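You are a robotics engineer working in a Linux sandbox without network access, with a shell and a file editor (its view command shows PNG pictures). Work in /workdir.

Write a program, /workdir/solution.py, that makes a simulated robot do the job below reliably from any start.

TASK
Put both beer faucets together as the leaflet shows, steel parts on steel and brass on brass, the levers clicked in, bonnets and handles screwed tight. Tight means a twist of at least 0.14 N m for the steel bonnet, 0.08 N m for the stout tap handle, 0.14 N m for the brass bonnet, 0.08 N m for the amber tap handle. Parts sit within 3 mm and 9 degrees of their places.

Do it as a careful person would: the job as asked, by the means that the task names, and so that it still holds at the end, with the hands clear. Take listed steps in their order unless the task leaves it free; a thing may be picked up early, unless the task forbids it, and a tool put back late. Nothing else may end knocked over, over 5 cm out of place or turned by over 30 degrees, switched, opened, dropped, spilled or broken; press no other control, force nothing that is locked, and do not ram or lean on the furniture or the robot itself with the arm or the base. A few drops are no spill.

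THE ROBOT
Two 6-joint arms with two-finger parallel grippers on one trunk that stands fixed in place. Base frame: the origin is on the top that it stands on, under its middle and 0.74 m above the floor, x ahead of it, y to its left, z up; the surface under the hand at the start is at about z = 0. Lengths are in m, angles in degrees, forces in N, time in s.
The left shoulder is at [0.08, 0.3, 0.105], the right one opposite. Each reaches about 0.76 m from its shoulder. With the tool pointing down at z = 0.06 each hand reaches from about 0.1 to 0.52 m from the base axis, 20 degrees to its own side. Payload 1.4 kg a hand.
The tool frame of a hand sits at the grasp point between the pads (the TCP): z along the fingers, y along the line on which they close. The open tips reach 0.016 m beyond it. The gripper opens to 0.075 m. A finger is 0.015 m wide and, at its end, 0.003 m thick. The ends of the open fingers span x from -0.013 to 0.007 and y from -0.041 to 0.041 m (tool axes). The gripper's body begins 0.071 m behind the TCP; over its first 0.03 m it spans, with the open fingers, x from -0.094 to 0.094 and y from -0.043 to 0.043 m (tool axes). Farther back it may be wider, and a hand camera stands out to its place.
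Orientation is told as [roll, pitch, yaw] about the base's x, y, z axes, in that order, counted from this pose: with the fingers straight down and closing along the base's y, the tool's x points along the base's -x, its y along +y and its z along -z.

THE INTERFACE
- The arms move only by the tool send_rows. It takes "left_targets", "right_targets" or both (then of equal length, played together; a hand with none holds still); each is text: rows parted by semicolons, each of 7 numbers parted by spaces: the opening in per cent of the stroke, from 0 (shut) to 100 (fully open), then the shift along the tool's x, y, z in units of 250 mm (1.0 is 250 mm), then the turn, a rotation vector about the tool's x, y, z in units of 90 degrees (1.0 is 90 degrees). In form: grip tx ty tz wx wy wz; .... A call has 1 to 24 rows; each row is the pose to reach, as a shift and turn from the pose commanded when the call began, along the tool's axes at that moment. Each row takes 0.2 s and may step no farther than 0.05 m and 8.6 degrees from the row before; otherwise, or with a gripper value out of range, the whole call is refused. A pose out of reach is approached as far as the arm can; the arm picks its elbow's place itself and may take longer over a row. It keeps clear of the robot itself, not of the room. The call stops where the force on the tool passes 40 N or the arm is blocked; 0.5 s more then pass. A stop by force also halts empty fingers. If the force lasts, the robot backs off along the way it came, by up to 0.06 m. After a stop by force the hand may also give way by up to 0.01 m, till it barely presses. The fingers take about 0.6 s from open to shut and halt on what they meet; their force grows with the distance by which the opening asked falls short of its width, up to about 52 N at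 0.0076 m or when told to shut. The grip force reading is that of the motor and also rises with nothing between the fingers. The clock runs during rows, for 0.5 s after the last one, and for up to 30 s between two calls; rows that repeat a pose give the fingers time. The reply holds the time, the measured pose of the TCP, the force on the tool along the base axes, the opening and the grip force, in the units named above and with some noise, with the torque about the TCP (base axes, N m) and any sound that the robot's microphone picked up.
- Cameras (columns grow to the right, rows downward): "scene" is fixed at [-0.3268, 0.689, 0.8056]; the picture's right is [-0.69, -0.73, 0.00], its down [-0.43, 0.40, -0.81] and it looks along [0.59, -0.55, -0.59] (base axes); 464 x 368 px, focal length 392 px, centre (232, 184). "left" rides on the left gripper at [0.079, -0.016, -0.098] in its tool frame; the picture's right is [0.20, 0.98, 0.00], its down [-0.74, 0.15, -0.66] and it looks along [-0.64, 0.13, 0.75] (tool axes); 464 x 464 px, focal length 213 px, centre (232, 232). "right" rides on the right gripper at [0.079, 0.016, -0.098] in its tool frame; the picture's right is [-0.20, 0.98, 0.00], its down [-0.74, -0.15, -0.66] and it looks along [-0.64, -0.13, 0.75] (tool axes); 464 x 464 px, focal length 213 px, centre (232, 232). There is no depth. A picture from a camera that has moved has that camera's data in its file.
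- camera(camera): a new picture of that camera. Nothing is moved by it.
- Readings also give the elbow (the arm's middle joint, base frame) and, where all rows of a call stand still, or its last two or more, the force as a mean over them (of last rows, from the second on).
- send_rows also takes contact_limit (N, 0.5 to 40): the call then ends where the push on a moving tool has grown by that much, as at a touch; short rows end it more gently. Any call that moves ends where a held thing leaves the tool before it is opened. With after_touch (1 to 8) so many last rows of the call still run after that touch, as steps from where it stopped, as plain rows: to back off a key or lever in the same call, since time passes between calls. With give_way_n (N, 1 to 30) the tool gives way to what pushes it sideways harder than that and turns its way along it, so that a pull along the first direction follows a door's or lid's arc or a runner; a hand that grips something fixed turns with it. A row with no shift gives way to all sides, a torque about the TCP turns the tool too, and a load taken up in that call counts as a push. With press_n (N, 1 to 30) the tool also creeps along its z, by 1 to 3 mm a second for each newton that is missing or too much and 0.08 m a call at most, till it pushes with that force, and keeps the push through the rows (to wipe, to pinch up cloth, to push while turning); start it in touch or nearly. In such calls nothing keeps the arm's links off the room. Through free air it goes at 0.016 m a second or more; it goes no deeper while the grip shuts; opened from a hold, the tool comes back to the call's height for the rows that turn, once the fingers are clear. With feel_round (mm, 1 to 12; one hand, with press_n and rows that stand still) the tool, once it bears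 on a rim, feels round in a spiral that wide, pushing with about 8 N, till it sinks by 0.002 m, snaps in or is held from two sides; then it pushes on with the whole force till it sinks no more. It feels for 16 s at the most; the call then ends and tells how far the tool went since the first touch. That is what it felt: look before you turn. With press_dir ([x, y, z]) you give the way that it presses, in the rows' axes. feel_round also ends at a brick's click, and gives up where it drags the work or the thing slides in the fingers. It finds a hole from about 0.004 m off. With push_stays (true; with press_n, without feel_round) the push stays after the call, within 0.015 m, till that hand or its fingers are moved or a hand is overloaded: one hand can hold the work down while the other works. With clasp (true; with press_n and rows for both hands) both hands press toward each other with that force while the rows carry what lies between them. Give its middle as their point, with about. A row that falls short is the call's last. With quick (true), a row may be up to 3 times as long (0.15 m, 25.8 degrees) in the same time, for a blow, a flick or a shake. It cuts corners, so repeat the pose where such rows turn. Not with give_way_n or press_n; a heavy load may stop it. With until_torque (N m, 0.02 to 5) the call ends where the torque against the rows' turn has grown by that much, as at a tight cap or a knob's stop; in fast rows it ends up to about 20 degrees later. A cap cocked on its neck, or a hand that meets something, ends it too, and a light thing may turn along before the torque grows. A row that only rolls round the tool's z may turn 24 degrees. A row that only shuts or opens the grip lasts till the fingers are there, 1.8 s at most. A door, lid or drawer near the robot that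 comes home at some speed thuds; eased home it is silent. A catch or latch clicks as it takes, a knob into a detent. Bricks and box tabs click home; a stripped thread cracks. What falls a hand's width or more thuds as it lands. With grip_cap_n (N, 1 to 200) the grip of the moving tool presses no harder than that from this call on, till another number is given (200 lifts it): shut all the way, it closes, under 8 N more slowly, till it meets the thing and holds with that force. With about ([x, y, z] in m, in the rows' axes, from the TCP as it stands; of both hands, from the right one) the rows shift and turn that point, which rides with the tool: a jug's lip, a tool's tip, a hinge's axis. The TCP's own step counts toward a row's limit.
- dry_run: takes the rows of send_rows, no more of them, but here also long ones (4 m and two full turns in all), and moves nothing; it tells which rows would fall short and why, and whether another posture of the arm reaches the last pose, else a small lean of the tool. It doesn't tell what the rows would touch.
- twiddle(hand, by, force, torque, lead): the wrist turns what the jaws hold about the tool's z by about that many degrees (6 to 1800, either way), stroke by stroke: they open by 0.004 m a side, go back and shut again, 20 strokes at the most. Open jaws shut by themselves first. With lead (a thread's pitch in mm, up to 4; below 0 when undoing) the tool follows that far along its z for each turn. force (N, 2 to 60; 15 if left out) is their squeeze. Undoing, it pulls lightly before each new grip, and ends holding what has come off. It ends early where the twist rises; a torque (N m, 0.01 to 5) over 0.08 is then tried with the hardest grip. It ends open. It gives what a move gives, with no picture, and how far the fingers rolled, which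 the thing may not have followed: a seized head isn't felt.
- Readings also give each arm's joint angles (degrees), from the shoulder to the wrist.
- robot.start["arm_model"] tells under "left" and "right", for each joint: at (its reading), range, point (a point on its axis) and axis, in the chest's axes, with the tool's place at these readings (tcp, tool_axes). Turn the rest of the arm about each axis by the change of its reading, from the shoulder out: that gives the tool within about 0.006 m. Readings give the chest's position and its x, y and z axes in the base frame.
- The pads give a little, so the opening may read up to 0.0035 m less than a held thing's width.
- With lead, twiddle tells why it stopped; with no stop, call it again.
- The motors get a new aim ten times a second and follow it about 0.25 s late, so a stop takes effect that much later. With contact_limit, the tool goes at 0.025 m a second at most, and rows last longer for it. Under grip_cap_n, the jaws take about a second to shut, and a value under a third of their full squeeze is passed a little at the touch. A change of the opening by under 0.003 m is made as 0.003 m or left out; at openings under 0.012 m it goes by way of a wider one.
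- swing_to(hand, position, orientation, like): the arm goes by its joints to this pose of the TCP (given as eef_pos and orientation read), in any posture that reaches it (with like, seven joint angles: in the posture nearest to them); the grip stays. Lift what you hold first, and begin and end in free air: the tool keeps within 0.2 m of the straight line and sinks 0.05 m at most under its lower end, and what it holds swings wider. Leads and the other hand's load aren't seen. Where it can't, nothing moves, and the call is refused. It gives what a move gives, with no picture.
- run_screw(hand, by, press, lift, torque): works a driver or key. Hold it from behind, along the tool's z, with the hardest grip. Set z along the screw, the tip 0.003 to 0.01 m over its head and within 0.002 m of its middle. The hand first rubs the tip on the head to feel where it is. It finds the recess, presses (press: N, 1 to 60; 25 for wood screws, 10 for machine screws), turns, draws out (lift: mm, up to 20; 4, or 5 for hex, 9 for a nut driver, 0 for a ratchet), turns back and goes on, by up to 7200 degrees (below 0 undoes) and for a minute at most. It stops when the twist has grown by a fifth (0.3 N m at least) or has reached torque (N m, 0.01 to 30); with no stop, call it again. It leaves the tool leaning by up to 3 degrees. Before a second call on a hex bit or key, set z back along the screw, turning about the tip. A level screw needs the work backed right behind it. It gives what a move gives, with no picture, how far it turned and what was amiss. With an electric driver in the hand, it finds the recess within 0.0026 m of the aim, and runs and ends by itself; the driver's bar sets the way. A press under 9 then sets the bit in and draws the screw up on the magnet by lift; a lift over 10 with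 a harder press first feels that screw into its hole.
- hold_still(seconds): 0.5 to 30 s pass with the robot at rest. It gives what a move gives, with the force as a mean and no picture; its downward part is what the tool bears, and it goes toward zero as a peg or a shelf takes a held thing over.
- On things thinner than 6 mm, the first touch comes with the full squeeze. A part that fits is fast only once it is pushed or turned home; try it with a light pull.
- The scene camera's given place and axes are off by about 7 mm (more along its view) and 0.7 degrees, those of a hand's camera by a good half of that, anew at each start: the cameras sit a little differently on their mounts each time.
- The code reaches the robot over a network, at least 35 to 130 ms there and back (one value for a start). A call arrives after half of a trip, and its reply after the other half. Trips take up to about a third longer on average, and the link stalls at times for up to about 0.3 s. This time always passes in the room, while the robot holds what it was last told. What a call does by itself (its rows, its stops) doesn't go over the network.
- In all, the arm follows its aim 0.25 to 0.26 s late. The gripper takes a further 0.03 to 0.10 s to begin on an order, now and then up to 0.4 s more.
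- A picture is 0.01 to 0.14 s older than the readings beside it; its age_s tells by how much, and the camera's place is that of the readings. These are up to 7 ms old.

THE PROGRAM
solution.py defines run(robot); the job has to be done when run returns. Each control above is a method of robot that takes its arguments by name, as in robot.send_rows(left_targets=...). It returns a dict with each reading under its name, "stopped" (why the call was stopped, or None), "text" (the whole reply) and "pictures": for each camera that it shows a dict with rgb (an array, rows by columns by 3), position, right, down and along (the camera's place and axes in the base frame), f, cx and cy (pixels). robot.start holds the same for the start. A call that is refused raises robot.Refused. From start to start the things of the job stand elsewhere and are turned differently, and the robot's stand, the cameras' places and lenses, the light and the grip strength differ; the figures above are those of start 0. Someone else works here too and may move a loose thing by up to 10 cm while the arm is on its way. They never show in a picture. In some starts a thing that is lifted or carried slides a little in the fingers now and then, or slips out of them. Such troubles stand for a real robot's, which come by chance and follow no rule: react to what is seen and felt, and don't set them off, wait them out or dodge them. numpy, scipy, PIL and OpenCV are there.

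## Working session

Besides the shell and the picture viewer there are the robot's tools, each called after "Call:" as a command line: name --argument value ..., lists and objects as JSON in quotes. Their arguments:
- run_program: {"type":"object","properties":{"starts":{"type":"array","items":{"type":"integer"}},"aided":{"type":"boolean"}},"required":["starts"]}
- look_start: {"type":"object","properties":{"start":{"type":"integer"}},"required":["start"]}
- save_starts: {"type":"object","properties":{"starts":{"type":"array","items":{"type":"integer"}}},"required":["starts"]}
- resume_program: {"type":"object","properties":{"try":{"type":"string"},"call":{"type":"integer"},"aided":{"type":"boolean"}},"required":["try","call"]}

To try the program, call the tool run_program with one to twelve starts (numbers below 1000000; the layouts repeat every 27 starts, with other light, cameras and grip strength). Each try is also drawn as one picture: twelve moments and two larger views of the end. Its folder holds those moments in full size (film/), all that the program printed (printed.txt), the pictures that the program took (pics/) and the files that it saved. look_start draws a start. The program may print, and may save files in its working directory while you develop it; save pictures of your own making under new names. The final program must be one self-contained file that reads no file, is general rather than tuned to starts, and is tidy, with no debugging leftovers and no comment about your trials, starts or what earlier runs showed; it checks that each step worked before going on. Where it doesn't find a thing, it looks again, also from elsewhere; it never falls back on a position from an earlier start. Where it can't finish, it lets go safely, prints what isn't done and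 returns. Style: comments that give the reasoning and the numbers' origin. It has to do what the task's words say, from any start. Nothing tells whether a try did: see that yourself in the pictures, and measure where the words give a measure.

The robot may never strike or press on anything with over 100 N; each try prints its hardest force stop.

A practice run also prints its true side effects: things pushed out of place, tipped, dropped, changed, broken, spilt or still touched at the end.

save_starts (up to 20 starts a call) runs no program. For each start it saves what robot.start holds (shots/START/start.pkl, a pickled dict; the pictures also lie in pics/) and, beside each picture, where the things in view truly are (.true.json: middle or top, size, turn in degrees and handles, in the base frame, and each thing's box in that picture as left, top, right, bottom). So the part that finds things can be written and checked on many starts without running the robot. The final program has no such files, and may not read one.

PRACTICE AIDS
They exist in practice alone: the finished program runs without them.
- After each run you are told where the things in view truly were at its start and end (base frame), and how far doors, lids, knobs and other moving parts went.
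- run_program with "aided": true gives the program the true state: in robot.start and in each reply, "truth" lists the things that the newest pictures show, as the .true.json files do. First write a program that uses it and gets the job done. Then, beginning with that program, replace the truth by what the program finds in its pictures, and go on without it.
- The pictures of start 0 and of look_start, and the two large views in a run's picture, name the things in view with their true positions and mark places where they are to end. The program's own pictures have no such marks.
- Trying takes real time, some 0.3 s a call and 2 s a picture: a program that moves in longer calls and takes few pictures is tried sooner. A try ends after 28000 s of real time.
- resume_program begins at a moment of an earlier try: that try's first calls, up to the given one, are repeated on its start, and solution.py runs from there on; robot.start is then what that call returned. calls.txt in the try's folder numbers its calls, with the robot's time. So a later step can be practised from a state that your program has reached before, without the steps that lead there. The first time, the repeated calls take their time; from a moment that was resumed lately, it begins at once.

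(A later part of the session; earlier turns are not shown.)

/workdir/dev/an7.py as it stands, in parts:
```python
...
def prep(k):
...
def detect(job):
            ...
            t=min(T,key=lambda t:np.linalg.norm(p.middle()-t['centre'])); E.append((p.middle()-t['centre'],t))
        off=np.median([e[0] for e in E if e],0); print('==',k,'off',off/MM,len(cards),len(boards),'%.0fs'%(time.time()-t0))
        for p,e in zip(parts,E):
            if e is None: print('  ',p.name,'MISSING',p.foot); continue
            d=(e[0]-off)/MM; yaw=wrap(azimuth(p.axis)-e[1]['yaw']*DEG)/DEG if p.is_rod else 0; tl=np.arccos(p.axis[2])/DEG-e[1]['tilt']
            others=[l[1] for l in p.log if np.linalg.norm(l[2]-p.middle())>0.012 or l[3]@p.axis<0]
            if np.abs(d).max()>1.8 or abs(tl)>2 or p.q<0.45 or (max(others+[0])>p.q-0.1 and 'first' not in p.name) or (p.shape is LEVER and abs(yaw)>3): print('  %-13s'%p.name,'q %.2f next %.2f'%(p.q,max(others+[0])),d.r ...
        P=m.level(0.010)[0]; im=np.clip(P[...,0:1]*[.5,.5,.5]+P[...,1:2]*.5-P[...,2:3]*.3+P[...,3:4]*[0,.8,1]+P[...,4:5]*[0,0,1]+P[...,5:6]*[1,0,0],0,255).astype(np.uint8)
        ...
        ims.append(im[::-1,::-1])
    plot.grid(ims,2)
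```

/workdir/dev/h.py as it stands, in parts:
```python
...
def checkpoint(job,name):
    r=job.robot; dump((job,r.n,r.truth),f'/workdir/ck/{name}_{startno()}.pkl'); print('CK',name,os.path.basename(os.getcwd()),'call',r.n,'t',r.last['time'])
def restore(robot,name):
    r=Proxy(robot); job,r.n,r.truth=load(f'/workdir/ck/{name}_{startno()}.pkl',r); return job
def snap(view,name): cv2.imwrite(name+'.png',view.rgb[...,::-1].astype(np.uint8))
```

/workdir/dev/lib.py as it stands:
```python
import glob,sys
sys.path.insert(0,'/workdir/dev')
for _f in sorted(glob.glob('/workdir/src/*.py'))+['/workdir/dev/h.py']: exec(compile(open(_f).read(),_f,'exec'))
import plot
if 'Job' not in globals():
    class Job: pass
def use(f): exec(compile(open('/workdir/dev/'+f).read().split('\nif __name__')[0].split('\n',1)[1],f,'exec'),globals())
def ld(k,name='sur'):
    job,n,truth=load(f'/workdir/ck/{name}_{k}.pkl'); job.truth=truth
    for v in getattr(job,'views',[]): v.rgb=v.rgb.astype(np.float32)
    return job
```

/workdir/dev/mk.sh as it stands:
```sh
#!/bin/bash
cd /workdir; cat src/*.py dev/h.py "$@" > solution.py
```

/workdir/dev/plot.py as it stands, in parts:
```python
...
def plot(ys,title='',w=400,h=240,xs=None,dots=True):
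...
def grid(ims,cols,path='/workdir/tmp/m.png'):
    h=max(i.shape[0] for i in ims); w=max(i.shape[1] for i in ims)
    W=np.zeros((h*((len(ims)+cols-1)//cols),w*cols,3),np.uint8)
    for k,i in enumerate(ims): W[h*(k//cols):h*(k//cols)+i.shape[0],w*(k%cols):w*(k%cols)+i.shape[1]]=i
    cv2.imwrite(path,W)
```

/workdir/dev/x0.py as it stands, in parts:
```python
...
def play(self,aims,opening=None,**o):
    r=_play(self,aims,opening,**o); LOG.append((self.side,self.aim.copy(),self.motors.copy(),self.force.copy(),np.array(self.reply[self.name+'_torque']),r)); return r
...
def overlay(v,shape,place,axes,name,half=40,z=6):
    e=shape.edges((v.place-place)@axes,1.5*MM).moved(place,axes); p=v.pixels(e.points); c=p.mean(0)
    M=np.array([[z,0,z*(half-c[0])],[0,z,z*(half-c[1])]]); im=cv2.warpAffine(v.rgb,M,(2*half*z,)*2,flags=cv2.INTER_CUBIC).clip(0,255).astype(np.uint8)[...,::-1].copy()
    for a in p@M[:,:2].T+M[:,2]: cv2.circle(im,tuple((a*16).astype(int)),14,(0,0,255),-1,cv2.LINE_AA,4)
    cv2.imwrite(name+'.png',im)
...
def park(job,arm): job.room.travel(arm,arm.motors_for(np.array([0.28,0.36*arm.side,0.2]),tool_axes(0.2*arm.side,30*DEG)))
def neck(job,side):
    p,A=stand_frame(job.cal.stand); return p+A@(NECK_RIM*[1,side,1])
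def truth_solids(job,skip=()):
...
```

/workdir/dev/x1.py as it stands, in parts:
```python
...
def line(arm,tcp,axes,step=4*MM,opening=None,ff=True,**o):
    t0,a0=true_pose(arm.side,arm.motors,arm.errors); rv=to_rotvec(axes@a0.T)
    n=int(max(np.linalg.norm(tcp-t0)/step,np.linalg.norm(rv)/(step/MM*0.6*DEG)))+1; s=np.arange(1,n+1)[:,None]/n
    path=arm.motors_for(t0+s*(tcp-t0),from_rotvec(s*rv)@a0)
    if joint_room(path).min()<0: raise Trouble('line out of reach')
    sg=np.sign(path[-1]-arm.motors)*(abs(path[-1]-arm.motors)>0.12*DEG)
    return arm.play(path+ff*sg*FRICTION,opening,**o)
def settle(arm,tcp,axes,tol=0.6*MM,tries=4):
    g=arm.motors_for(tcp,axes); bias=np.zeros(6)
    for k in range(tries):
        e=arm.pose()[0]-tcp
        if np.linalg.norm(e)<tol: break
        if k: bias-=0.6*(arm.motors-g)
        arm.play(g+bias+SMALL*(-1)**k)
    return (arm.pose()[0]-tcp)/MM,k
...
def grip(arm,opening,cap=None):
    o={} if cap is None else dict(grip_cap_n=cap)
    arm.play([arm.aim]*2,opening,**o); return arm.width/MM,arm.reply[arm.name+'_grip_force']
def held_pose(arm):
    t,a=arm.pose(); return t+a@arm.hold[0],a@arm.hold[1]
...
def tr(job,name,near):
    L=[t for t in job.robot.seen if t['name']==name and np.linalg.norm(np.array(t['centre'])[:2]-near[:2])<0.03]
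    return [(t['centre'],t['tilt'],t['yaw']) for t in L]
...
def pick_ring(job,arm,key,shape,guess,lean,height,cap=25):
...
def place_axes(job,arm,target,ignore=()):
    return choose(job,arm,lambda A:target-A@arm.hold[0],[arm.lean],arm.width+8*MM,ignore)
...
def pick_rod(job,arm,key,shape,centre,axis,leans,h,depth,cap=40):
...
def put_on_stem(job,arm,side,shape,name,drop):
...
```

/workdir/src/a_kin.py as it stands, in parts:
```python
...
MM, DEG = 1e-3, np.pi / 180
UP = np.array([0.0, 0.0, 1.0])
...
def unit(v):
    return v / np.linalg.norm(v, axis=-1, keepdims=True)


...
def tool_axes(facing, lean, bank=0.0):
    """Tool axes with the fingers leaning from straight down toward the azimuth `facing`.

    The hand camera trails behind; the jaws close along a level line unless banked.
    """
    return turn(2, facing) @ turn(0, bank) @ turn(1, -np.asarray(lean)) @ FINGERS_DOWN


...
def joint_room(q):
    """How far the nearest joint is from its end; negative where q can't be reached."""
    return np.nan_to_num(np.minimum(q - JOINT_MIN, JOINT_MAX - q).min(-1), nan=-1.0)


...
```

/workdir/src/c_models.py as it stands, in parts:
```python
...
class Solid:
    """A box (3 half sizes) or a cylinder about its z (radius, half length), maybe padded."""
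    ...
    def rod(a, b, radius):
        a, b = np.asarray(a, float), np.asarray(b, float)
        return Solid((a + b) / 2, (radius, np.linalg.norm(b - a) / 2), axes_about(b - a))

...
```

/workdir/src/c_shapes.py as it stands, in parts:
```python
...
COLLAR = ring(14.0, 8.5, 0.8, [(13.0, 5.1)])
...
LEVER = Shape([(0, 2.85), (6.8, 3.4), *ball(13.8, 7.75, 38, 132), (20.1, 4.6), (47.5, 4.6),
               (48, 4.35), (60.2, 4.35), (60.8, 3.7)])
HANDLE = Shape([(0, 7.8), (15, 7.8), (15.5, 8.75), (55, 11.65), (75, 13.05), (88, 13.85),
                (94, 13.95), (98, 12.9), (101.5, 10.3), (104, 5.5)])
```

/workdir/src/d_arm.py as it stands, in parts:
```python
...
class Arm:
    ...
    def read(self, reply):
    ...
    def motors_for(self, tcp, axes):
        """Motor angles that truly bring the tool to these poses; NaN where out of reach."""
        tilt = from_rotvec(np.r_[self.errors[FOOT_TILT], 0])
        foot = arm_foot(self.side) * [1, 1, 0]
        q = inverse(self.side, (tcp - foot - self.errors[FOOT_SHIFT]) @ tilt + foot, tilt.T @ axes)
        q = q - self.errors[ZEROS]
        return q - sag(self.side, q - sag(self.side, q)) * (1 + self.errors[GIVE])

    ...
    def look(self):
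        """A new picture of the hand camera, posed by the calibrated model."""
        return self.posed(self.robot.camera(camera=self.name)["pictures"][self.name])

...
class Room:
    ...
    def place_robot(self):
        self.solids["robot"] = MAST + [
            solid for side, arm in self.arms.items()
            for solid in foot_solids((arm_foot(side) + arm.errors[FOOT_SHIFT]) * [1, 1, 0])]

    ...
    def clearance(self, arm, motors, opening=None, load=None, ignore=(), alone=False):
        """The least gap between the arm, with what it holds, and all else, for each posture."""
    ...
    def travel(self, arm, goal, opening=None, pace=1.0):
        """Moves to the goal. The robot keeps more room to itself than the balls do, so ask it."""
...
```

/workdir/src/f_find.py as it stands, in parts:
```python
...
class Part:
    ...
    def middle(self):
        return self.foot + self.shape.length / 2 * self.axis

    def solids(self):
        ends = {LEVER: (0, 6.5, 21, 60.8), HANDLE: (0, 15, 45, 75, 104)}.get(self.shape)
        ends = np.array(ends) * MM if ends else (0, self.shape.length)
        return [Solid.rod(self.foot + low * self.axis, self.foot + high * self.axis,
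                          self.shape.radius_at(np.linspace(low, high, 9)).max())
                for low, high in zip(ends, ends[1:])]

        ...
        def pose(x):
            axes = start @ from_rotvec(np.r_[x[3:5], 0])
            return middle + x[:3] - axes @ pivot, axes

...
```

```bash
cd /workdir && cat dev/t_cal.py dev/t_sur.py dev/x0.py dev/x1.py dev/t3.py dev/t4.py
```

```text
def calibrate(job):
    arms,room,cal=job.arms,job.room,job.cal
    room.solids['stand']=[Solid.box((0.13,-0.21,0),(0.42,0.21,0.135))]
    room.solids['cards']=[Solid.box((0.45,-0.7,0),(0.8,0.7,0.3))]
    job.views=[]
    for arm in arms.values():
        views=[arm.posed(job.robot.start['pictures'][arm.name])]
        cal.measure_mount(arm,views)
        arm.follow([arm.motors_for(np.array([0.33,0.3*arm.side,0.15]),tool_axes(0,10*DEG))])
    for arm in arms.values():
        used=[]; views=[]; good=0
        while good<12 and len(used)<20:
            place,axes=stand_frame(cal.stand)
            if good==0:
                motors,eyes,sl=room.viewpoints(arm,np.array([0.3,0,0.1]),(0.28,0.33),(25*DEG,55*DEG),margin=0.03)
                k=np.argmin(abs(motors-arm.motors).max(1)+5*(eyes[:,2]<0.28))
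            else:
                motors,eyes,sl=room.viewpoints(arm,place+0.07*UP,(0.17,0.30),(10*DEG,60*DEG))
                d=np.linalg.norm(motors[:,None]-np.array(used),axis=-1).min(1)
                k=np.argmax(np.minimum(d,(0.5 if good<3 else 9))-0.25*abs(motors-arm.motors).max(1))
            room.travel(arm,motors[k]); used.append(motors[k])
            v=arm.look(); views.append(v)
            ok=cal.sight(v,rough=good==0,reaches=(10,7,5,3,2,1.5) if good<4 else (4,3,2,1.5))
            if ok:
                good+=1; f=cal.solve()
                room.solids['stand']=[s.moved(*stand_frame(cal.stand)) for s in stand_solids()]
            if len(views) in (3,): cal.measure_mount(arm,views)
        cal.measure_mount(arm,views); f=cal.solve(); job.views+=views
        print(arm.name,good,len(used),'cost %.0f/%d'%(2*f.cost,len(f.fun)-49))
        room.travel(arm,arm.motors_for(np.array([0.28,0.36*arm.side,0.2]),tool_axes(0.2*arm.side,30*DEG)))


class Job: pass
def setup(robot):
    np.set_printoptions(precision=2,suppress=True,linewidth=200)
    job=Job(); job.robot=robot; job.arms={s:Arm(robot,s) for s in (1,-1)}; job.room=Room(job.arms); job.cal=Calibration(job.arms)
    return job
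BALL=unit(np.array([v for v in np.ndindex(3,3,3) if v!=(1,1,1)])-1.0)
def bodies(job,arm):
    out=[s.hull(2*MM) for n in('robot','stand') for s in job.room.solids[n]]
    for a in job.arms.values():
        p,r=job.room.balls(a,a.motors)
        if a is arm: p,r=p[:7],r[:7]
        else: keep=r>0.009; p,r=p[keep],r[keep]
        out+=list(p[:,None]+1.1*r[:,None,None]*BALL)
    return out
def survey(job):
    G=np.stack(np.meshgrid(np.arange(-0.01,0.535,0.015),np.arange(-0.465,0.47,0.015),[0.005]),-1).reshape(-1,3)
    G=G[job.room.distance(G,('cards',))>0.012]; seen=[]; tried=np.zeros(len(G))
    def add(v):
        way=v.place-G; d=np.linalg.norm(way,axis=1); px=v.pixels(G); ok=v.shows(px,8)&(sample(v.hidden,px)==0)&(d<0.36)&(way[:,2]>0.55*d)&((G-v.place)@v.axes[:,2]>0.02)
        seen.append(np.where(ok[:,None],way/d[:,None],np.nan))
    def cover():
        S=np.array(seen); n=np.isfinite(S[...,0]).sum(0); m=np.nansum(S,0)/np.maximum(n,1)[:,None]
        spread=np.sqrt(np.nansum((S-m)**2,(0,2)))
        return np.minimum(n,1)*0.5+np.minimum(spread/0.35,1)*0.5
    for v in job.views: add(v)
    n0=len(job.views)
    for arm in job.arms.values():
        for it in range(25):
            need=(1-cover())*(tried<2)*(G[:,1]*arm.side>-0.03)
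            if need.max()<0.15: break
            D=level_distance(G[:,None],G[need>0]); dens=np.exp(-(D/0.09)**2)@need[need>0]*(need>0.15); k=dens.argmax(); c=G[k]; tried[level_distance(G,c)<0.025]+=1
            m,e,sl=job.room.viewpoints(arm,c,(0.2,0.3),(0,45*DEG),count=8000,spot=(232,130))
            if len(m):
                ray=e[:,None]+np.linspace(0.1,0.93,12)[:,None]*(c-e)[:,None]; p,r=link_balls(arm.side,m)
                ok=(job.room.distance(ray,('cards',)).min(1)>0.002)&((np.linalg.norm(ray[:,:,None]-p[:,None,:7],axis=-1)-r[:7]).min((1,2))>0)
                m,e,sl=m[ok],e[ok],sl[ok]
            if not len(m): continue
            old=np.array([s[k] for s in seen if np.isfinite(s[k,0])]+[[9,9,9]])
            score=np.minimum(np.linalg.norm(unit(e-c)[:,None]-old,axis=-1).min(1),0.6)-0.3*sl-0.1*abs(m-arm.motors).max(1)
            for j in np.argsort(-score)[:3]:
                try: job.room.travel(arm,m[j])
                except Trouble as ex: continue
                v=arm.look(); v.hidden=v.silhouette(bodies(job,arm)); add(v); job.views.append(v); break
        park(job,arm)
    c=cover(); print('survey',len(job.views)-n0,'unseen',(c<0.4).sum(),'once',(c<0.7).sum(),'t',job.robot.last['time'])
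def run(robot):
    job=setup(Proxy(robot)); look=Arm.look
    def lk(self):
        v=look(self); v.others={a.side:(a.motors.copy(),a.width) for a in job.arms.values()}; return v
    Arm.look=lk
    calibrate(job)
    now={a.side:(a.motors,a.width) for a in job.arms.values()}
    for v in job.views:
        if not hasattr(v,'others'): v.others={a.side:(Arm(job.robot,a.side).motors,0.075) for a in job.arms.values()}
        for a in job.arms.values(): a.motors,a.width=v.others[a.side]
        job.arms[v.side].repose(v); v.hidden=v.silhouette(bodies(job,job.arms[v.side]))
    for a in job.arms.values(): a.motors,a.width=now[a.side]
    job.room.solids['cards'].append(Solid.box((-0.3,-0.7,0),(0.8,0.7,0.04)))
    job.room.solids['low']=[job.room.solids['cards'].pop()]
    d=job.room.distance
    Room_distance=Room.distance
    Room.distance=lambda s,p,ignore=(),beyond=0.05:Room_distance(s,p,tuple(ignore)+(('low',) if 'cards' in ignore else ()),beyond)
    survey(job)
    for v in job.views: v.rgb=v.rgb.astype(np.uint8)
    job.cal.sightings=job.cal.sightings; checkpoint(job,'sur')
def jacobian(side,q,point=np.zeros(3)):
    tcp,axes=forward(side,q+1e-6*np.eye(7,6,-1)); p=tcp+axes@point
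    return np.c_[p[1:]-p[0],to_rotvec(axes[1:]@axes[0].T)].T/1e-6
LOG=[]
_play=Arm.play
def play(self,aims,opening=None,**o):
    r=_play(self,aims,opening,**o); LOG.append((self.side,self.aim.copy(),self.motors.copy(),self.force.copy(),np.array(self.reply[self.name+'_torque']),r)); return r
Arm.play=play
def body_frame(place,axes,x):
    return place+axes@x[:3],axes@from_rotvec(np.r_[x[3:5],0])
def fit_shape(shape,views,place,axes,spread,reaches=(5,4,3,2,1.5)):
    def model(x):
        pl,A=body_frame(place,axes,x); out=[]
        for v in views:
            e=shape.edges((v.place-pl)@A,1.5*np.linalg.norm(v.place-pl)/v.f); out.append((v,None,e.moved(pl,A),lambda y,v=v,e=e:v.pixels(e.moved(*body_frame(place,axes,y)).points)))
        return out
    f=fit_edges(model,spread,reaches); return body_frame(place,axes,f.x),f
def overlay(v,shape,place,axes,name,half=40,z=6):
    e=shape.edges((v.place-place)@axes,1.5*MM).moved(place,axes); p=v.pixels(e.points); c=p.mean(0)
    M=np.array([[z,0,z*(half-c[0])],[0,z,z*(half-c[1])]]); im=cv2.warpAffine(v.rgb,M,(2*half*z,)*2,flags=cv2.INTER_CUBIC).clip(0,255).astype(np.uint8)[...,::-1].copy()
    for a in p@M[:,:2].T+M[:,2]: cv2.circle(im,tuple((a*16).astype(int)),14,(0,0,255),-1,cv2.LINE_AA,4)
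    cv2.imwrite(name+'.png',im)
def close_views(job,arm,c,n=2,dist=(0.09,0.14),slant=(20,50)):
    views=[]
    for _ in range(n+3):
        m,e,s=job.room.viewpoints(arm,c,dist,np.array(slant)*DEG,count=20000,margin=0.012,spot=(232,130))
        d=unit(e-c); score=np.linalg.norm(e-c,axis=1)+0.02*abs(m-arm.motors).max(1)
        if views: score-=0.1*np.linalg.norm(d[:,None]-np.array([unit(v.place-c) for v in views]),axis=-1).min(1)
        try: job.room.travel(arm,m[np.argmin(score)])
        except Trouble as ex: print(ex); continue
        views.append(arm.look())
        if len(views)==n: break
    return views
def park(job,arm): job.room.travel(arm,arm.motors_for(np.array([0.28,0.36*arm.side,0.2]),tool_axes(0.2*arm.side,30*DEG)))
def neck(job,side):
    p,A=stand_frame(job.cal.stand); return p+A@(NECK_RIM*[1,side,1])
def truth_solids(job,skip=()):
    for name,L in job.robot.truth.items():
        for k,t in enumerate(L):
            c=np.array(t['centre']); s=np.array(t['size']); key=f'{name}{k}'
            job.room.solids.pop(key,None)
            if key in skip or (c[2]>0.1 and s[2]<0.2): continue
            if t['tilt']>45:
                d=heading((t['yaw']+90*('handle' in name))*DEG)*s[2]/2; job.room.solids[key]=[Solid.rod(c-d,c+d,s[0]/2)]
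            else: job.room.solids[key]=[Solid(c,s/2,turn(2,t['yaw']*DEG))]
STIFF=np.array([80,80,80,10,10,10.])
SIGNS=np.array([0.7,1,-1,1,-1,0.7])
SMALL=0.55*DEG*np.array([1,-1,.9,-.8,.7,-.6,.4,0])[:,None]*SIGNS
def line(arm,tcp,axes,step=4*MM,opening=None,ff=True,**o):
    t0,a0=true_pose(arm.side,arm.motors,arm.errors); rv=to_rotvec(axes@a0.T)
    n=int(max(np.linalg.norm(tcp-t0)/step,np.linalg.norm(rv)/(step/MM*0.6*DEG)))+1; s=np.arange(1,n+1)[:,None]/n
    path=arm.motors_for(t0+s*(tcp-t0),from_rotvec(s*rv)@a0)
    if joint_room(path).min()<0: raise Trouble('line out of reach')
    sg=np.sign(path[-1]-arm.motors)*(abs(path[-1]-arm.motors)>0.12*DEG)
    return arm.play(path+ff*sg*FRICTION,opening,**o)
def settle(arm,tcp,axes,tol=0.6*MM,tries=4):
    g=arm.motors_for(tcp,axes); bias=np.zeros(6)
    for k in range(tries):
        e=arm.pose()[0]-tcp
        if np.linalg.norm(e)<tol: break
        if k: bias-=0.6*(arm.motors-g)
        arm.play(g+bias+SMALL*(-1)**k)
    return (arm.pose()[0]-tcp)/MM,k
def push_aim(arm,q,force,point):
    return q+jacobian(arm.side,q,point)[:3].T@force/STIFF
def grip(arm,opening,cap=None):
    o={} if cap is None else dict(grip_cap_n=cap)
    arm.play([arm.aim]*2,opening,**o); return arm.width/MM,arm.reply[arm.name+'_grip_force']
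def held_pose(arm):
    t,a=arm.pose(); return t+a@arm.hold[0],a@arm.hold[1]
def sound(arm):
    return {k:v for k,v in arm.reply.items() if not k.startswith(('left_','right_','chest')) and k not in('text','time','pictures','truth','stopped') and 'allow' not in k}
def tr(job,name,near):
    L=[t for t in job.robot.seen if t['name']==name and np.linalg.norm(np.array(t['centre'])[:2]-near[:2])<0.03]
    return [(t['centre'],t['tilt'],t['yaw']) for t in L]
def choose(job,arm,tcp_of,leans,opening,ignore=(),load=None,banks=(0,)):
    F,L=[g.ravel() for g in np.meshgrid(np.arange(-180,180,7.5)*DEG,np.array(leans)*DEG)]
    A=tool_axes(F,L); T=tcp_of(A); m=arm.motors_for(T,A); m2=arm.motors_for(T+0.02*UP,A)
    c=np.minimum(job.room.clearance(arm,m,opening,load,ignore),job.room.clearance(arm,m2,opening,load,ignore))
    score=np.minimum(joint_room(m),joint_room(m2)).clip(-1,0.3)+20*c.clip(-1,0.003)-0.15*abs(m[:,4]-np.pi/2)-0.05*abs(m[:,5]); score=np.nan_to_num(score,nan=-99)
    k=np.argmax(score); return A[k],T[k],F[k],c[k]
def pick_ring(job,arm,key,shape,guess,lean,height,cap=25):
    V=close_views(job,arm,guess+shape.length/2*UP)
    (pl,_),f=fit_shape(shape,V,guess*[1,1,0],np.eye(3),[5*MM,5*MM,0.5*MM,1e-4,1e-4],(10,7,5,3,2,1.5)); print('ring',pl/MM,'share %.2f'%f.share)
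    for k,v in enumerate(V): overlay(v,shape,pl,np.eye(3),f'{key}_see{k}')
    pad=np.array([0.5,0,15.6])*MM; op=2*shape.radius+14*MM
    A,T,F,c=choose(job,arm,lambda A:pl+height*UP-A@pad,[lean],op,(key,)); print('pick facing',F/DEG,c/MM)
    job.room.solids.pop(key); job.room.travel(arm,arm.motors_for(T+0.03*UP,A),op)
    line(arm,T+0.006*UP,A); settle(arm,T+0.006*UP,A,1*MM); line(arm,T,A,2*MM); print('settle',settle(arm,T,A))
    t,a=arm.pose(); print('grip',grip(arm,0,cap),(arm.pose()[0]-t)/MM); t,a=arm.pose()
    foot=a.T@(pl-t); foot[1]=0; up=unit(a.T@UP*[1,0,1]); arm.hold=foot,axes_about(up); arm.lean=np.arctan2(-up[0],-up[2])/DEG
    line(arm,T+0.03*UP,A); v=arm.look(); overlay(v,shape,*held_pose(arm),f'{key}_held'); print('width',arm.width/MM,'hold',foot/MM,arm.lean)
def place_axes(job,arm,target,ignore=()):
    return choose(job,arm,lambda A:target-A@arm.hold[0],[arm.lean],arm.width+8*MM,ignore)
PADS=np.array([(5.6,0,15.6),(-8,0,15.6)])*MM
def pick_rod(job,arm,key,shape,centre,axis,leans,h,depth,cap=40):
    V=close_views(job,arm,centre,2,(0.10+shape.length/3,0.14+shape.length/3),(10,40))
    (pl,B),f=fit_shape(shape,V,centre-axis*shape.length/2,axes_about(axis),[4*MM]*3+[4*DEG]*2,(7,5,3,2,1.5)); print('rod',pl/MM,B[:,2],'share %.2f'%f.share)
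    for k,v in enumerate(V): overlay(v,shape,pl,B,f'{key}_see{k}',80,3)
    ax=B[:,2]; down=unit(-UP+ax*ax[2]); B=np.stack([down,np.cross(ax,down),ax],1); op=2*shape.radius_at(h)+16*MM; best=None
    for lean in leans:
        A=B@tool_axes(0,lean*DEG); pad=PADS[np.argmax(PADS@A.T@down)]; T=pl+h*ax+depth*down-A@pad
        m=arm.motors_for(T+np.array([[0],[0.03]])*UP,A); c=job.room.clearance(arm,m,op,ignore=(key,)).min(); print(lean,joint_room(m).min()/DEG,c/MM)
        if best is None and c>-0.5*MM and joint_room(m).min()>3*DEG: best=A,T
    A,T=best
    job.room.travel(arm,arm.motors_for(T+0.03*UP,A),op); job.room.solids.pop(key)
    line(arm,T+0.006*UP,A); settle(arm,T+0.006*UP,A,1*MM); line(arm,T,A,2*MM); print('settle',settle(arm,T,A,0.8*MM))
    t,a=arm.pose(); print('grip',grip(arm,0,cap),(arm.pose()[0]-t)/MM); t,a=arm.pose()
    foot=a.T@(pl-t); foot[1]=0; up=unit(a.T@ax*[1,0,1]); arm.hold=foot,axes_about(up); arm.lean=np.arctan2(-up[0],-up[2])/DEG
    arm.load=np.array([[*(foot+up*z),shape.radius_at(z)] for z in np.linspace(0.003,shape.length-0.004,8)])
    line(arm,T+0.04*UP,A); v=arm.look(); overlay(v,shape,*held_pose(arm),f'{key}_held',120,2); print('width',arm.width/MM,'hold',foot/MM,arm.lean)
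def put_seat(job,arm,side):
    N=neck(job,side); A,T,F,c=place_axes(job,arm,N); print('place',F/DEG,c/MM)
    job.room.travel(arm,arm.motors_for(T+0.025*UP,A)); line(arm,T+0.004*UP,A); print(settle(arm,T+0.004*UP,A,0.5*MM))
    line(arm,T-0.002*UP,A,1.5*MM); g=arm.motors_for(T-0.003*UP,A)
    arm.play(push_aim(arm,g,-2*UP,arm.hold[0])+SMALL); print('seat in',(held_pose(arm)[0]-N)/MM,arm.force)
    arm.play([arm.motors]*2); grip(arm,0.026); line(arm,T+0.03*UP,A); arm.look(); print(tr(job,'lever seat',N))
def put_on_stem(job,arm,side,shape,name,drop):
    N=neck(job,side); top=N+0.0354*UP; A,T,F,c=place_axes(job,arm,top+0.003*UP,('lv',)); T=T-0.003*UP; print('place',F/DEG,c/MM)
    arm.load=np.array([[*(arm.hold[0]+arm.hold[1][:,2]*shape.length/2),shape.radius]])
    job.room.travel(arm,arm.motors_for(T+0.015*UP,A)); arm.load=arm.load[:0]; line(arm,T+0.004*UP,A); print(settle(arm,T+0.004*UP,A,0.5*MM))
    v=arm.look(); overlay(v,LEVER,N-0.0254*UP,np.eye(3),name+'_hover',80,3)
    (pl,B),f=fit_shape(LEVER,[v],N-0.0254*UP,np.eye(3),[1*MM,1*MM,1*MM,2*DEG,2*DEG]); print('lever top',(pl+B[:,2]*LEVER.length-top)/MM,B[:,2],f.share)
    line(arm,T-0.002*UP,A,1.5*MM); g=arm.motors_for(T-0.003*UP,A)
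    arm.play(push_aim(arm,g,-2*UP,arm.hold[0])+SMALL); print('on',(held_pose(arm)[0]-top)/MM,arm.force)
    line(arm,T-drop*UP,A,2*MM); print('down',(held_pose(arm)[0]-N)/MM,arm.force,sound(arm))
    return A,T
def about(N,ang,T,A,dz=0):
    R=turn(2,np.asarray(ang)); return N+R@(T-N)+np.multiply.outer(dz,UP),R@A
def stroke(arm,N,T,A,a0,a1,push,pitch,point,step=6*DEG,opening=None,**o):
    n=int(abs(a1-a0)/step)+1; ang=np.linspace(a0,a1,n+1)
    t,a=about(N,ang,T,A,pitch*(ang-a0)/2/np.pi); q=arm.motors_for(t,a)
    ff=np.clip(np.gradient(q,axis=0)/(0.3*DEG),-1,1)*FRICTION
    aims=np.array([push_aim(arm,x,-push*UP,point) for x in q])+ff
    s=arm.play(aims[1:],opening,**o); return s,q[-1]
def wrench(arm,q,point,ff=0):
    J=jacobian(arm.side,arm.motors,point); return np.linalg.solve(J.T,STIFF*(arm.aim-arm.motors-ff))
def run(robot):
    job=restore(robot,'bonnet4'); arm=job.arms[1]; N=neck(job,-1); z,T,A=job.z,job.T,job.A
    lo,hi=-40*DEG,40*DEG; z=-0.0045
    stroke(arm,N,T+z*UP,A,lo,hi,0,0,arm.hold[0])
    for cap in (16,20,25,32,40,200):
        g=grip(arm,0,cap); out=[]
        for a in np.arange(40,-1,-10):
            s,q=stroke(arm,N,T+z*UP,A,a*DEG,(a-10)*DEG,0,0,arm.hold[0]); lag=to_rotvec(arm.pose()[1]@true_pose(arm.side,q,arm.errors)[1].T)[2]/DEG
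            out.append('%.1f/%.2f/%.2f'%(lag,(arm.aim-arm.motors)[5]/DEG,arm.reply['left_torque'][2]))
            if s or arm.reply.get('heard'): print(s,arm.reply.get('heard'))
        arm.play([q],0.040); arm.look(); print(cap,g,*out,tr(job,'brass bonnet',N))
        stroke(arm,N,T+z*UP,A,-10*DEG,hi,0,0,arm.hold[0])
def run(robot):
    job=setup(Proxy(robot)); a=job.arms[1]; q=a.motors.copy()
    def ask(goal):
        aims=np.linspace(a.aim,goal,25)[1:]
        t=robot.dry_run(**a.rows(aims))['text']; m=re.search(r"fall short: row (\d+)(.{0,150})",t)
        return (aims[int(m.group(1))-1],m.group(2)) if m else (None,t[:100])
    g=q.copy(); g[0]+=12*DEG; r,t=ask(g); print(None if r is None else r/DEG,t)
    g[0]=70*DEG; a.follow([g])
    for z in (0.12,0.18,0.25,0.32,0.4):
      for yaw in (-90,):
        for x in (0.06,0.0,-0.06,-0.12):
            A=tool_axes(yaw*DEG,90*DEG); s=a.motors_for(np.array([x,0.0,z])+0*UP,A)
            if joint_room(s)<0: A=tool_axes(yaw*DEG,60*DEG); s=a.motors_for(np.array([x,0.0,z]),A)
            if joint_room(s)<0: continue
            r,t=ask(s)
            print(z,x,None if r is None else forward(1,r)[0]/MM,t[:70])
```

```bash
cd /workdir && cat > dev/t3.py <<'EOF'
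def run(robot):
    job=restore(robot,'bonnet4'); arm=job.arms[1]; N=neck(job,-1); z,T,A=job.z,job.T,job.A; job.room.place_robot()
    grip(arm,0.045); t,a=arm.pose(); line(arm,t+0.05*UP,a); arm.look()
    print({k:[(t['centre'],t['tilt'],t['yaw']) for t in v] for k,v in job.robot.truth.items() if k in('brass collar','amber tap handle','brass bonnet')}, list(job.room.solids))
    truth_solids(job); job.room.solids['lv']=[Solid.rod(N,N+0.036*UP,0.005)]; job.room.solids['bn']=[Solid.rod(N,N+0.010*UP,0.0155)]
    c=np.array(job.robot.truth['brass collar'][0]['centre'])
    pick_ring(job,arm,'brass collar0',COLLAR,c*[1,1,0],22,5*MM)
    A,T=put_on_stem(job,arm,-1,COLLAR,'collar',0.0255)
    arm.play([arm.motors]*2); grip(arm,0.030); t,a=arm.pose(); line(arm,t+0.04*UP,a); v=arm.look(); snap(v,'collar_done'); print(tr(job,'brass collar',N))
    checkpoint(job,'collar')
EOF
dev/mk.sh dev/t_cal.py dev/x0.py dev/x1.py dev/t3.py
```

```text
(no output)
```

Call:
resume_program --try "026_start1" --call 320 --aided true

```text
start 1: the program crashed; ended at 549 s after 1 calls; force stops 0; side effects: none; picture: runs/032_start1/film.png
truly, at the start (base frame, m): lever seat middle [0.424, 0.169, 0.005], turned 100.0 degrees; steel collar middle [0.44, 0.054, 0.007], turned 103.0 degrees; lever seat middle [0.482, -0.186, 0.005], turned 127.0 degrees; bearing cup middle [0.5, -0.296, 0.006], turned 45.0 degrees; steel bonnet middle [0.133, -0.151, 0.009], turned 83.0 degrees; stout tap handle middle [0.147, 0.002, 0.013], turned 138.0 degrees; brass lever middle [0.217, 0.132, 0.007], turned 0.0 degrees; brass bonnet middle [0.28, 0.133, 0.009], turned 102.0 degrees; amber tap handle middle [0.332, -0.225, 0.011], turned -107.0 degrees; drying board middle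 [0.36, -0.305, 0.014], turned -90.0 degrees; drying board middle [0.36, 0.205, 0.014], turned -90.0 degrees; leaflet middle [0.597, 0.315, 0.133], turned -78.0 degrees; faucet parts card middle [0.614, -0.28, 0.142], turned -89.0 degrees
truly, at the end (base frame, m): lever seat middle [0.482, -0.186, 0.005], turned 127.0 degrees; steel bonnet middle [0.133, -0.151, 0.009], turned 83.0 degrees; stout tap handle middle [0.147, 0.002, 0.013], turned 138.0 degrees; brass lever middle [0.235, -0.11, 0.136], turned 118.0 degrees; brass bonnet middle [0.235, -0.11, 0.132], turned 64.0 degrees; amber tap handle middle [0.332, -0.225, 0.011], turned -107.0 degrees; drying board middle [0.36, -0.305, 0.014], turned -90.0 degrees; faucet parts card middle [0.614, -0.28, 0.142], turned -89.0 degrees; drying board middle [0.36, 0.205, 0.014], turned -90.0 degrees
Traceback (most recent call last):
  File "solution.py", line 1599, in run
    grip(arm,0.045); t,a=arm.pose(); line(arm,t+0.05*UP,a); arm.look()
                                     ~~~~^^^^^^^^^^^^^^^^^
  File "solution.py", line 1512, in line
    if joint_room(path).min()<0: raise Trouble('line out of reach')
                                 ^^^^^^^^^^^^^^^^^^^^^^^^^^^^^^^^^^
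<run_path>.Trouble: line out of reach
```

```bash
cd /workdir && sed -i 's/line(arm,t+0.05\*UP,a); arm.look()/line(arm,t+0.032*UP,a); arm.look()/; s/line(arm,t+0.04\*UP,a); v=arm/line(arm,t+0.026*UP,a); v=arm/' dev/t3.py && dev/mk.sh dev/t_cal.py dev/x0.py dev/x1.py dev/t3.py
```

```text
(no output)
```

Call:
resume_program --try "026_start1" --call 320 --aided true

```text
start 1: the program ran to its end; ended at 611 s after 39 calls; force stops 0; side effects: none; picture: runs/033_start1/film.png
truly, at the start (base frame, m): lever seat middle [0.424, 0.169, 0.005], turned 100.0 degrees; steel collar middle [0.44, 0.054, 0.007], turned 103.0 degrees; lever seat middle [0.482, -0.186, 0.005], turned 127.0 degrees; bearing cup middle [0.5, -0.296, 0.006], turned 45.0 degrees; steel bonnet middle [0.133, -0.151, 0.009], turned 83.0 degrees; stout tap handle middle [0.147, 0.002, 0.013], turned 138.0 degrees; brass lever middle [0.217, 0.132, 0.007], turned 0.0 degrees; brass bonnet middle [0.28, 0.133, 0.009], turned 102.0 degrees; amber tap handle middle [0.332, -0.225, 0.011], turned -107.0 degrees; drying board middle [0.36, -0.305, 0.014], turned -90.0 degrees; drying board middle [0.36, 0.205, 0.014], turned -90.0 degrees; leaflet middle [0.597, 0.315, 0.133], turned -78.0 degrees; faucet parts card middle [0.614, -0.28, 0.142], turned -89.0 degrees
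truly, at the end (base frame, m): lever seat middle [0.482, -0.186, 0.005], turned 127.0 degrees; brass collar middle [0.235, -0.111, 0.147], turned 94.0 degrees; steel bonnet middle [0.133, -0.151, 0.009], turned 83.0 degrees; stout tap handle middle [0.147, 0.002, 0.013], turned 138.0 degrees; brass lever middle [0.235, -0.11, 0.136], turned 118.0 degrees; brass bonnet middle [0.235, -0.11, 0.132], turned 64.0 degrees; amber tap handle middle [0.332, -0.225, 0.011], turned -107.0 degrees; drying board middle [0.36, -0.305, 0.014], turned -90.0 degrees; faucet parts card middle [0.614, -0.28, 0.142], turned -89.0 degrees; drying board middle [0.36, 0.205, 0.014], turned -90.0 degrees
{'brass bonnet': [([0.235, -0.11, 0.132], 0, 64.0)], 'amber tap handle': [([0.332, -0.225, 0.011], 88, -107.0)], 'brass collar': [([0.433, -0.039, 0.007], 0, 86.0)]} ['robot', 'stand', 'lever seat1', 'steel collar0', 'bearing cup1', 'steel bonnet0', 'stout tap handle0', 'amber tap handle0', 'drying board0', 'drying board1', 'leaflet0', 'faucet parts card0', 'steel lever0', 'brass collar0', 'lv']
ring [431.66 -33.18   1.64] share 0.88
pick facing -75.0 5.65536573064934
settle (array([-0.54, -1.31,  0.41]), 3)
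grip (15.8, 23.3) [-0.1   0.13 -0.35]
width 15.8 hold [ 3.3   0.   19.93] 22.018911525747043
place -67.5 32.47218610265557
(array([-0.77, -0.04,  0.7 ]), 3)
lever top [-2.05  2.03 -0.87] [-0.03  0.02  1.  ] 0.49166666666666664
on [-0.54  2.47 -9.86] [-1.2  3.4 -2.5]
down [ 0.2   1.17 11.6 ] [ 3.5 -7.7  5.5] {'head pan, tilt': [-4.7, 59.1]}
[([0.235, -0.111, 0.147], 0, 94.0)]
CK collar 033_start1 call 359 t 610.4
```

```bash
cd /workdir && cat > dev/an8.py <<'EOF'
exec(open('/workdir/dev/lib.py').read()); use('an7.py')
job=prep(sys.argv[1]); m,cards,cf,boards,parts=detect(job)
for p in parts: print(p.name,'%.2f'%p.q,p.middle()/MM,p.axis)
EOF
python3 dev/an8.py 1
```

```text
amber handle 0.74 [ 329.   -220.19   13.1 ] [-0.98  0.19  0.05]
stout handle 0.42 [144.39   4.61  13.6 ] [-0.66 -0.75 -0.04]
brass bonnet 0.56 [276.1  137.28   9.7 ] [-0.  0.  1.]
brass lever 0.76 [212.79 136.24   6.44] [ 1.    0.03 -0.09]
brass collar 0.55 [430.28 -35.12   7.57] [-0. -0.  1.]
first cup 0.69 [ 497.74 -291.11    7.11] [-0. -0.  1.]
second cup 0.69 [ 497.69 -291.08    7.16] [-0. -0.  1.]
steel bonnet 0.73 [ 130.02 -147.97    8.13] [-0.  0.  1.]
steel lever 0.80 [420.72  22.6    7.24] [-0.86 -0.51 -0.06]
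first seat 0.65 [ 479.85 -181.89    5.57] [-0. -0.  1.]
second seat 0.65 [ 479.81 -181.88    5.6 ] [-0. -0.  1.]
steel collar 0.87 [436.78  57.98   6.53] [-0.  0.  1.]
```

```bash
cd /workdir && cat > dev/t3.py <<'EOF'
def run(robot):
    job=restore(robot,'collar'); N=neck(job,-1); park(job,job.arms[1]); arm=job.arms[-1]
    job.room.solids['cl']=[Solid.rod(N,N+0.024*UP,0.0085)]
    pick_rod(job,arm,'amber tap handle0',HANDLE,np.array([329,-220.2,13.1])*MM,unit(np.array([-0.98,0.19,0.05])),[62,70,80,90],55*MM,7*MM)
    top=N+0.0354*UP; A,T,F,c=place_axes(job,arm,top+0.003*UP,('lv',)); T=T-0.003*UP; print('place',F/DEG,c/MM)
    Fs=np.arange(-180,180,10)*DEG; As=tool_axes(Fs,np.full(len(Fs),arm.lean*DEG)); m=arm.motors_for(top-As@arm.hold[0],As)
    print([(int(round(f/DEG)),int(j/DEG),int(c/MM)) for f,j,c in zip(Fs,joint_room(m),job.room.clearance(arm,m,0.04,np.zeros((0,4)),('lv',))) if j>0])
    job.room.travel(arm,arm.motors_for(T+0.02*UP,A)); line(arm,T+0.004*UP,A); print(settle(arm,T+0.004*UP,A,0.5*MM))
    v=arm.look(); overlay(v,LEVER,N-0.0254*UP,np.eye(3),'h_hover',80,3); overlay(v,HANDLE,*held_pose(arm),'h_hover2',120,2); snap(v,'h_full')
    job.T,job.A=T,A
    checkpoint(job,'hover')
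EOF
dev/mk.sh dev/t_cal.py dev/x0.py dev/x1.py dev/t3.py
```

```text
(no output)
```

Call:
resume_program --try "033_start1" --call 359 --aided true

```text
start 1: the program crashed; ended at 623 s after 8 calls; force stops 0; side effects: none; picture: runs/034_start1/film.png
truly, at the start (base frame, m): lever seat middle [0.424, 0.169, 0.005], turned 100.0 degrees; steel collar middle [0.44, 0.054, 0.007], turned 103.0 degrees; lever seat middle [0.482, -0.186, 0.005], turned 127.0 degrees; bearing cup middle [0.5, -0.296, 0.006], turned 45.0 degrees; steel bonnet middle [0.133, -0.151, 0.009], turned 83.0 degrees; stout tap handle middle [0.147, 0.002, 0.013], turned 138.0 degrees; brass lever middle [0.217, 0.132, 0.007], turned 0.0 degrees; brass bonnet middle [0.28, 0.133, 0.009], turned 102.0 degrees; amber tap handle middle [0.332, -0.225, 0.011], turned -107.0 degrees; drying board middle [0.36, -0.305, 0.014], turned -90.0 degrees; drying board middle [0.36, 0.205, 0.014], turned -90.0 degrees; leaflet middle [0.597, 0.315, 0.133], turned -78.0 degrees; faucet parts card middle [0.614, -0.28, 0.142], turned -89.0 degrees
truly, at the end (base frame, m): lever seat middle [0.482, -0.186, 0.005], turned 127.0 degrees; brass collar middle [0.235, -0.111, 0.147], turned 96.0 degrees; steel bonnet middle [0.133, -0.151, 0.009], turned 83.0 degrees; stout tap handle middle [0.147, 0.002, 0.013], turned 138.0 degrees; brass lever middle [0.235, -0.11, 0.136], turned 118.0 degrees; brass bonnet middle [0.235, -0.11, 0.132], turned 64.0 degrees; amber tap handle middle [0.332, -0.225, 0.011], turned -107.0 degrees; drying board middle [0.36, -0.305, 0.014], turned -90.0 degrees; faucet parts card middle [0.614, -0.28, 0.142], turned -89.0 degrees; drying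 board middle [0.36, 0.205, 0.014], turned -90.0 degrees; leaflet middle [0.597, 0.315, 0.133], turned -78.0 degrees
rod [ 381.22 -230.83   11.04] [-0.98  0.2   0.02] share 0.81
62 -22.809495770157188 -1000.0
70 -25.44864244015851 -1000.0
80 -29.11990110965597 -1000.0
90 -31.32604850153824 -1000.0
Traceback (most recent call last):
  File "solution.py", line 1600, in run
    pick_rod(job,arm,'amber tap handle0',HANDLE,np.array([329,-220.2,13.1])*MM,unit(np.array([-0.98,0.19,0.05])),[62,70,80,90],55*MM,7*MM)
    ~~~~~~~~^^^^^^^^^^^^^^^^^^^^^^^^^^^^^^^^^^^^^^^^^^^^^^^^^^^^^^^^^^^^^^^^^^^^^^^^^^^^^^^^^^^^^^^^^^^^^^^^^^^^^^^^^^^^^^^^^^^^^^^^^^^^^^
  File "solution.py", line 1564, in pick_rod
    A,T=best
    ^^^
TypeError: cannot unpack non-iterable NoneType object
```

```bash
cd /workdir && cat dev/plot.py && (python3 dev/an7.py 1 2 5 6 > tmp/o1.txt; cp tmp/p.png tmp/p1.png) 2>&1 | tail -3; cat tmp/o1.txt; ls -t tmp | head -5
```

```text
import cv2,numpy as np
COL=[(0,0,220),(0,150,0),(220,0,0),(0,160,220),(200,0,200),(160,160,0),(0,0,0)]
def plot(ys,title='',w=400,h=240,xs=None,dots=True):
    im=np.full((h,w,3),255,np.uint8); ys=[np.asarray(y,float) for y in ys]
    xs=[np.arange(len(y)) for y in ys] if xs is None else [np.asarray(x,float) for x in xs]
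    lo,hi=min(np.nanmin(y) for y in ys),max(np.nanmax(y) for y in ys); hi+=1e-9; a,b=min(x.min() for x in xs),max(x.max() for x in xs)+1e-9
    if lo<0<hi: yy=int(h-15-(0-lo)/(hi-lo)*(h-35)); cv2.line(im,(0,yy),(w,yy),(200,200,200))
    for k,(x,y) in enumerate(zip(xs,ys)):
        p=np.c_[35+(x-a)/(b-a)*(w-45),h-15-(y-lo)/(hi-lo)*(h-35)]; p=p[np.isfinite(p).all(1)].astype(np.int32)
        if dots!='only': cv2.polylines(im,[p],False,COL[k%7],1,cv2.LINE_AA)
        if dots:
            for q in p: cv2.circle(im,tuple(map(int,q)),2,COL[k%7],-1)
    for t,p in[(title,(60,12)),('%.3g'%hi,(0,25)),('%.3g'%lo,(0,h-15)),('%.3g'%a,(35,h-2)),('%.3g'%b,(w-45,h-2))]: cv2.putText(im,t,p,0,0.4,(0,0,0))
    return im
def grid(ims,cols,path='/workdir/tmp/m.png'):
    h=max(i.shape[0] for i in ims); w=max(i.shape[1] for i in ims)
    W=np.zeros((h*((len(ims)+cols-1)//cols),w*cols,3),np.uint8)
    for k,i in enumerate(ims): W[h*(k//cols):h*(k//cols)+i.shape[0],w*(k%cols):w*(k%cols)+i.shape[1]]=i
    cv2.imwrite(path,W)
cp: cannot stat 'tmp/p.png': No such file or directory
== 1 off [-2.67  4.18  0.58] 2 2 28s
  stout handle  q 0.42 next 0.22 [ 0.1 -1.6  0. ] yaw 90.6 tilt 2.5
  steel lever   q 0.80 next 0.69 [ 0.4  0.4 -0.3] yaw 4.6 tilt -0.3
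  second seat   q 0.65 next 0.57 [ 0.5 -0.1  0. ] yaw 0.0 tilt 0.0
== 2 off [-6.48  0.9   0.08] 2 2 30s
  stout handle  q 0.50 next 0.27 [ 3.  -1.3 -0.1] yaw -94.7 tilt -1.6
  brass bonnet  q 0.54 next 0.15 [ 2.5 -1.7 -0.5] yaw 0.0 tilt 0.0
  steel lever   q 0.50 next 0.43 [-0.2 -0.4  0. ] yaw -174.2 tilt 1.7
== 5 off [ 3.41 -1.74  0.69] 2 2 30s
  amber handle  q 0.76 next 0.42 [-6.   1.3  1.6] yaw -96.0 tilt -1.7
  stout handle  q 0.50 next 0.31 [ 2.6 -1.   1.3] yaw -98.2 tilt 1.5
  brass bonnet  q 0.50 next 0.15 [2.9 0.6 0.2] yaw 0.0 tilt 0.0
  brass lever   q 0.67 next 0.50 [ 3.  -0.4  0.3] yaw -0.9 tilt 0.0
  brass collar  q 0.62 next 0.19 [-0.5 -2.5 -0.1] yaw 0.0 tilt 0.0
  second cup    q 0.63 next 0.62 [ 1.  -1.6 -1. ] yaw 0.0 tilt 0.0
  steel bonnet  q 0.82 next 0.19 [-3.2  0.4 -1.3] yaw 0.0 tilt 0.0
  steel lever   q 0.76 next 0.65 [-2.4 -1.6  0.4] yaw -0.0 tilt -0.2
  first seat    q 0.53 next 0.51 [0.5 1.8 0.1] yaw 0.0 tilt 0.0
  second seat   q 0.51 next 0.19 [-3.   2.  -0.3] yaw 0.0 tilt 0.0
== 6 off [-5.39 -2.88  0.06] 3 2 29s
  amber handle  q 0.90 next 0.47 [-4.1 -2.8  1.3] yaw -90.4 tilt 0.2
  stout handle  q 0.57 next 0.27 [7.5 2.3 1.5] yaw -98.2 tilt -0.2
  brass bonnet  q 0.49 next 0.14 [ 8.4  0.8 -0.4] yaw 0.0 tilt 0.0
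  brass lever   q 0.84 next 0.50 [12.1 -4.2 -0.5] yaw 4.2 tilt -0.3
  brass collar  q 0.53 next 0.28 [ 1.1  2.  -0.4] yaw 0.0 tilt 0.0
  first cup     q 0.71 next 0.58 [-11.   -1.5   0.3] yaw 0.0 tilt 0.0
  second cup    q 0.71 next 0.58 [-11.1  -1.5   0.3] yaw 0.0 tilt 0.0
  steel bonnet  q 0.70 next 0.20 [-0.7  3.5 -0.9] yaw 0.0 tilt 0.0
  steel lever   q 0.79 next 0.63 [-4.7  0.5 -0.3] yaw -0.1 tilt 0.7
  first seat    q 0.58 next 0.50 [ 0.7 -6.6  0.5] yaw 0.0 tilt 0.0
  second seat   q 0.50 next 0.23 [-7.6 -0.5  0.4] yaw 0.0 tilt 0.0
  steel collar  q 0.88 next 0.13 [ 4.8  2.3 -1.5] yaw 0.0 tilt 0.0
m.png
o1.txt
a.png
sba.pkl
```

```bash
cd /workdir && python3 - <<'EOF'
s=open('dev/an7.py').read()
s=s.replace("""        off=np.median([e[0] for e in E if e],0); print('==',k,'off',off/MM,len(cards),len(boards),'%.0fs'%(time.time()-t0))""",
"""        C=np.array([e[1]['centre'] for e in E if e]); D=np.array([e[0] for e in E if e]); rig=lambda x,c:x[:3]+np.cross(x[3:],c-[0.27,0,0])
        X=least_squares(lambda x:(rig(x,C)-D).ravel()/MM,np.zeros(6),loss='soft_l1').x; print('==',k,'off',X[:3]/MM,X[3:]/DEG,len(cards),len(boards),'%.0fs'%(time.time()-t0))""")
s=s.replace("d=(e[0]-off)/MM","d=(e[0]-rig(X,np.array(e[1]['centre'])))/MM")
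s=s.replace("'yaw %.1f tilt %.1f'%(yaw,tl))","'yaw %.1f tilt %.1f'%(yaw,tl),(p.middle()/MM).round())")
s=s.replace("    plot.grid(ims,2)","    plot.grid(ims,2,'/workdir/tmp/m%s.png'%sys.argv[1])")
open('dev/an7.py','w').write(s)
EOF
(python3 dev/an7.py 1 2 5 6 > tmp/o1.txt &  python3 dev/an7.py 9 10 11 12 > tmp/o2.txt; wait); cat tmp/o1.txt tmp/o2.txt
```

```text
== 1 off [-3.11  3.79  0.2 ] [-0.15 -0.04  0.19] 2 2 33s
  stout handle  q 0.42 next 0.22 [ 0.5 -0.8  0.5] yaw 90.6 tilt 2.5 [144.   5.  14.]
  steel lever   q 0.80 next 0.69 [ 0.9  0.3 -0. ] yaw 4.6 tilt -0.3 [421.  23.   7.]
  second seat   q 0.65 next 0.57 [ 0.3 -0.4 -0.2] yaw 0.0 tilt 0.0 [ 480. -182.    6.]
== 2 off [-6.31  0.65  0.25] [-0.08  0.12 -0.28] 2 2 35s
  steel lever   q 0.50 next 0.43 [ 0.1 -0.4 -0.4] yaw -174.2 tilt 1.7 [228. -92.   8.]
== 5 off [ 2.78 -2.41  0.65] [ 0.01 -0.06 -0.69] 2 2 34s
  amber handle  q 0.76 next 0.42 [-0.7  2.   1.7] yaw -96.0 tilt -1.7 [ 268. -388.   13.]
  second cup    q 0.63 next 0.62 [-0.2  0.  -1. ] yaw 0.0 tilt 0.0 [358. 156.   6.]
== 6 off [-2.71 -4.16  0.  ] [-0.04 -0.22 -1.64] 3 2 32s
  stout handle  q 0.57 next 0.27 [0.1 0.9 2. ] yaw -98.2 tilt -0.2 [177. 165.  13.]
  brass lever   q 0.84 next 0.50 [-0.1 -1.1 -0.4] yaw 4.2 tilt -0.3 [340. 326.   7.]
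== 9 off [-5.79  2.49  0.65] [-0.05 -0.08  0.89] 2 2 32s
  stout handle  q 0.56 next 0.34 [-0.9 -1.1  2.6] yaw -95.0 tilt -1.0 [202. 206.  14.]
  brass lever   q 0.75 next 0.54 [ 0.9 -0.6 -0.2] yaw 13.0 tilt 0.3 [347. 268.   7.]
  second cup    q 0.64 next 0.61 [ 0.1 -0.9 -0.3] yaw 0.0 tilt 0.0 [282. 293.   6.]
  second seat   q 0.38 next 0.15 [-0.7 -0.5  0.5] yaw 0.0 tilt 0.0 [229. 209.   6.]
== 10 off [-7.6   4.88  0.45] [0.13 0.06 1.05] 2 2 34s
  stout handle  q 0.39 next 0.25 [ 0.4 -0.7  0. ] yaw -93.8 tilt -1.2 [214. 278.  22.]
  brass lever   q 0.79 next 0.54 [-0.3  0.8  0.3] yaw 7.2 tilt 0.2 [347. 341.   8.]
  steel lever   q 0.77 next 0.66 [ 0.2 -0.5  0.4] yaw 9.6 tilt 1.5 [  78. -132.    8.]
  second seat   q 0.36 next 0.19 [-0.2 -0.8  0.5] yaw 0.0 tilt 0.0 [133. 226.   7.]
== 11 off [-6.35 -8.57  0.52] [-0.17 -0.04 -1.11] 2 2 34s
  amber handle  q 0.90 next 0.45 [ 2.1 -0.5 -0.2] yaw -91.4 tilt -0.1 [412. -38.  13.]
  second cup    q 0.65 next 0.59 [-0.7 -0.2 -0.2] yaw 0.0 tilt 0.0 [ 456. -167.    7.]
  steel lever   q 0.78 next 0.64 [0.8 0.8 1.8] yaw -12.9 tilt 0.1 [ 427. -149.   10.]
  second seat   q 0.43 next 0.19 [-0.1  0.6 -0.4] yaw 0.0 tilt 0.0 [286.  86.   5.]
  steel collar  q 0.80 next 0.23 [-0.8 -2.1  2. ] yaw 0.0 tilt 0.0 [192. 220.   9.]
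== 12 off [3.35 3.11 0.37] [-0.17  0.08  0.56] 2 2 31s
  stout handle  q 0.41 next 0.30 [-0.3 -1.   0.3] yaw -94.5 tilt -0.4 [163. 292.  11.]
  brass lever   q 0.48 next 0.41 [-0.6 -0.1  0.1] yaw -4.6 tilt 1.0 [232. 360.   6.]
  second cup    q 0.66 next 0.62 [0.3 0.4 0.3] yaw 0.0 tilt 0.0 [364. 153.   6.]
  steel lever   q 0.77 next 0.66 [-0.7  0.5 -0.5] yaw -8.0 tilt -0.6 [ 296. -385.    8.]
```

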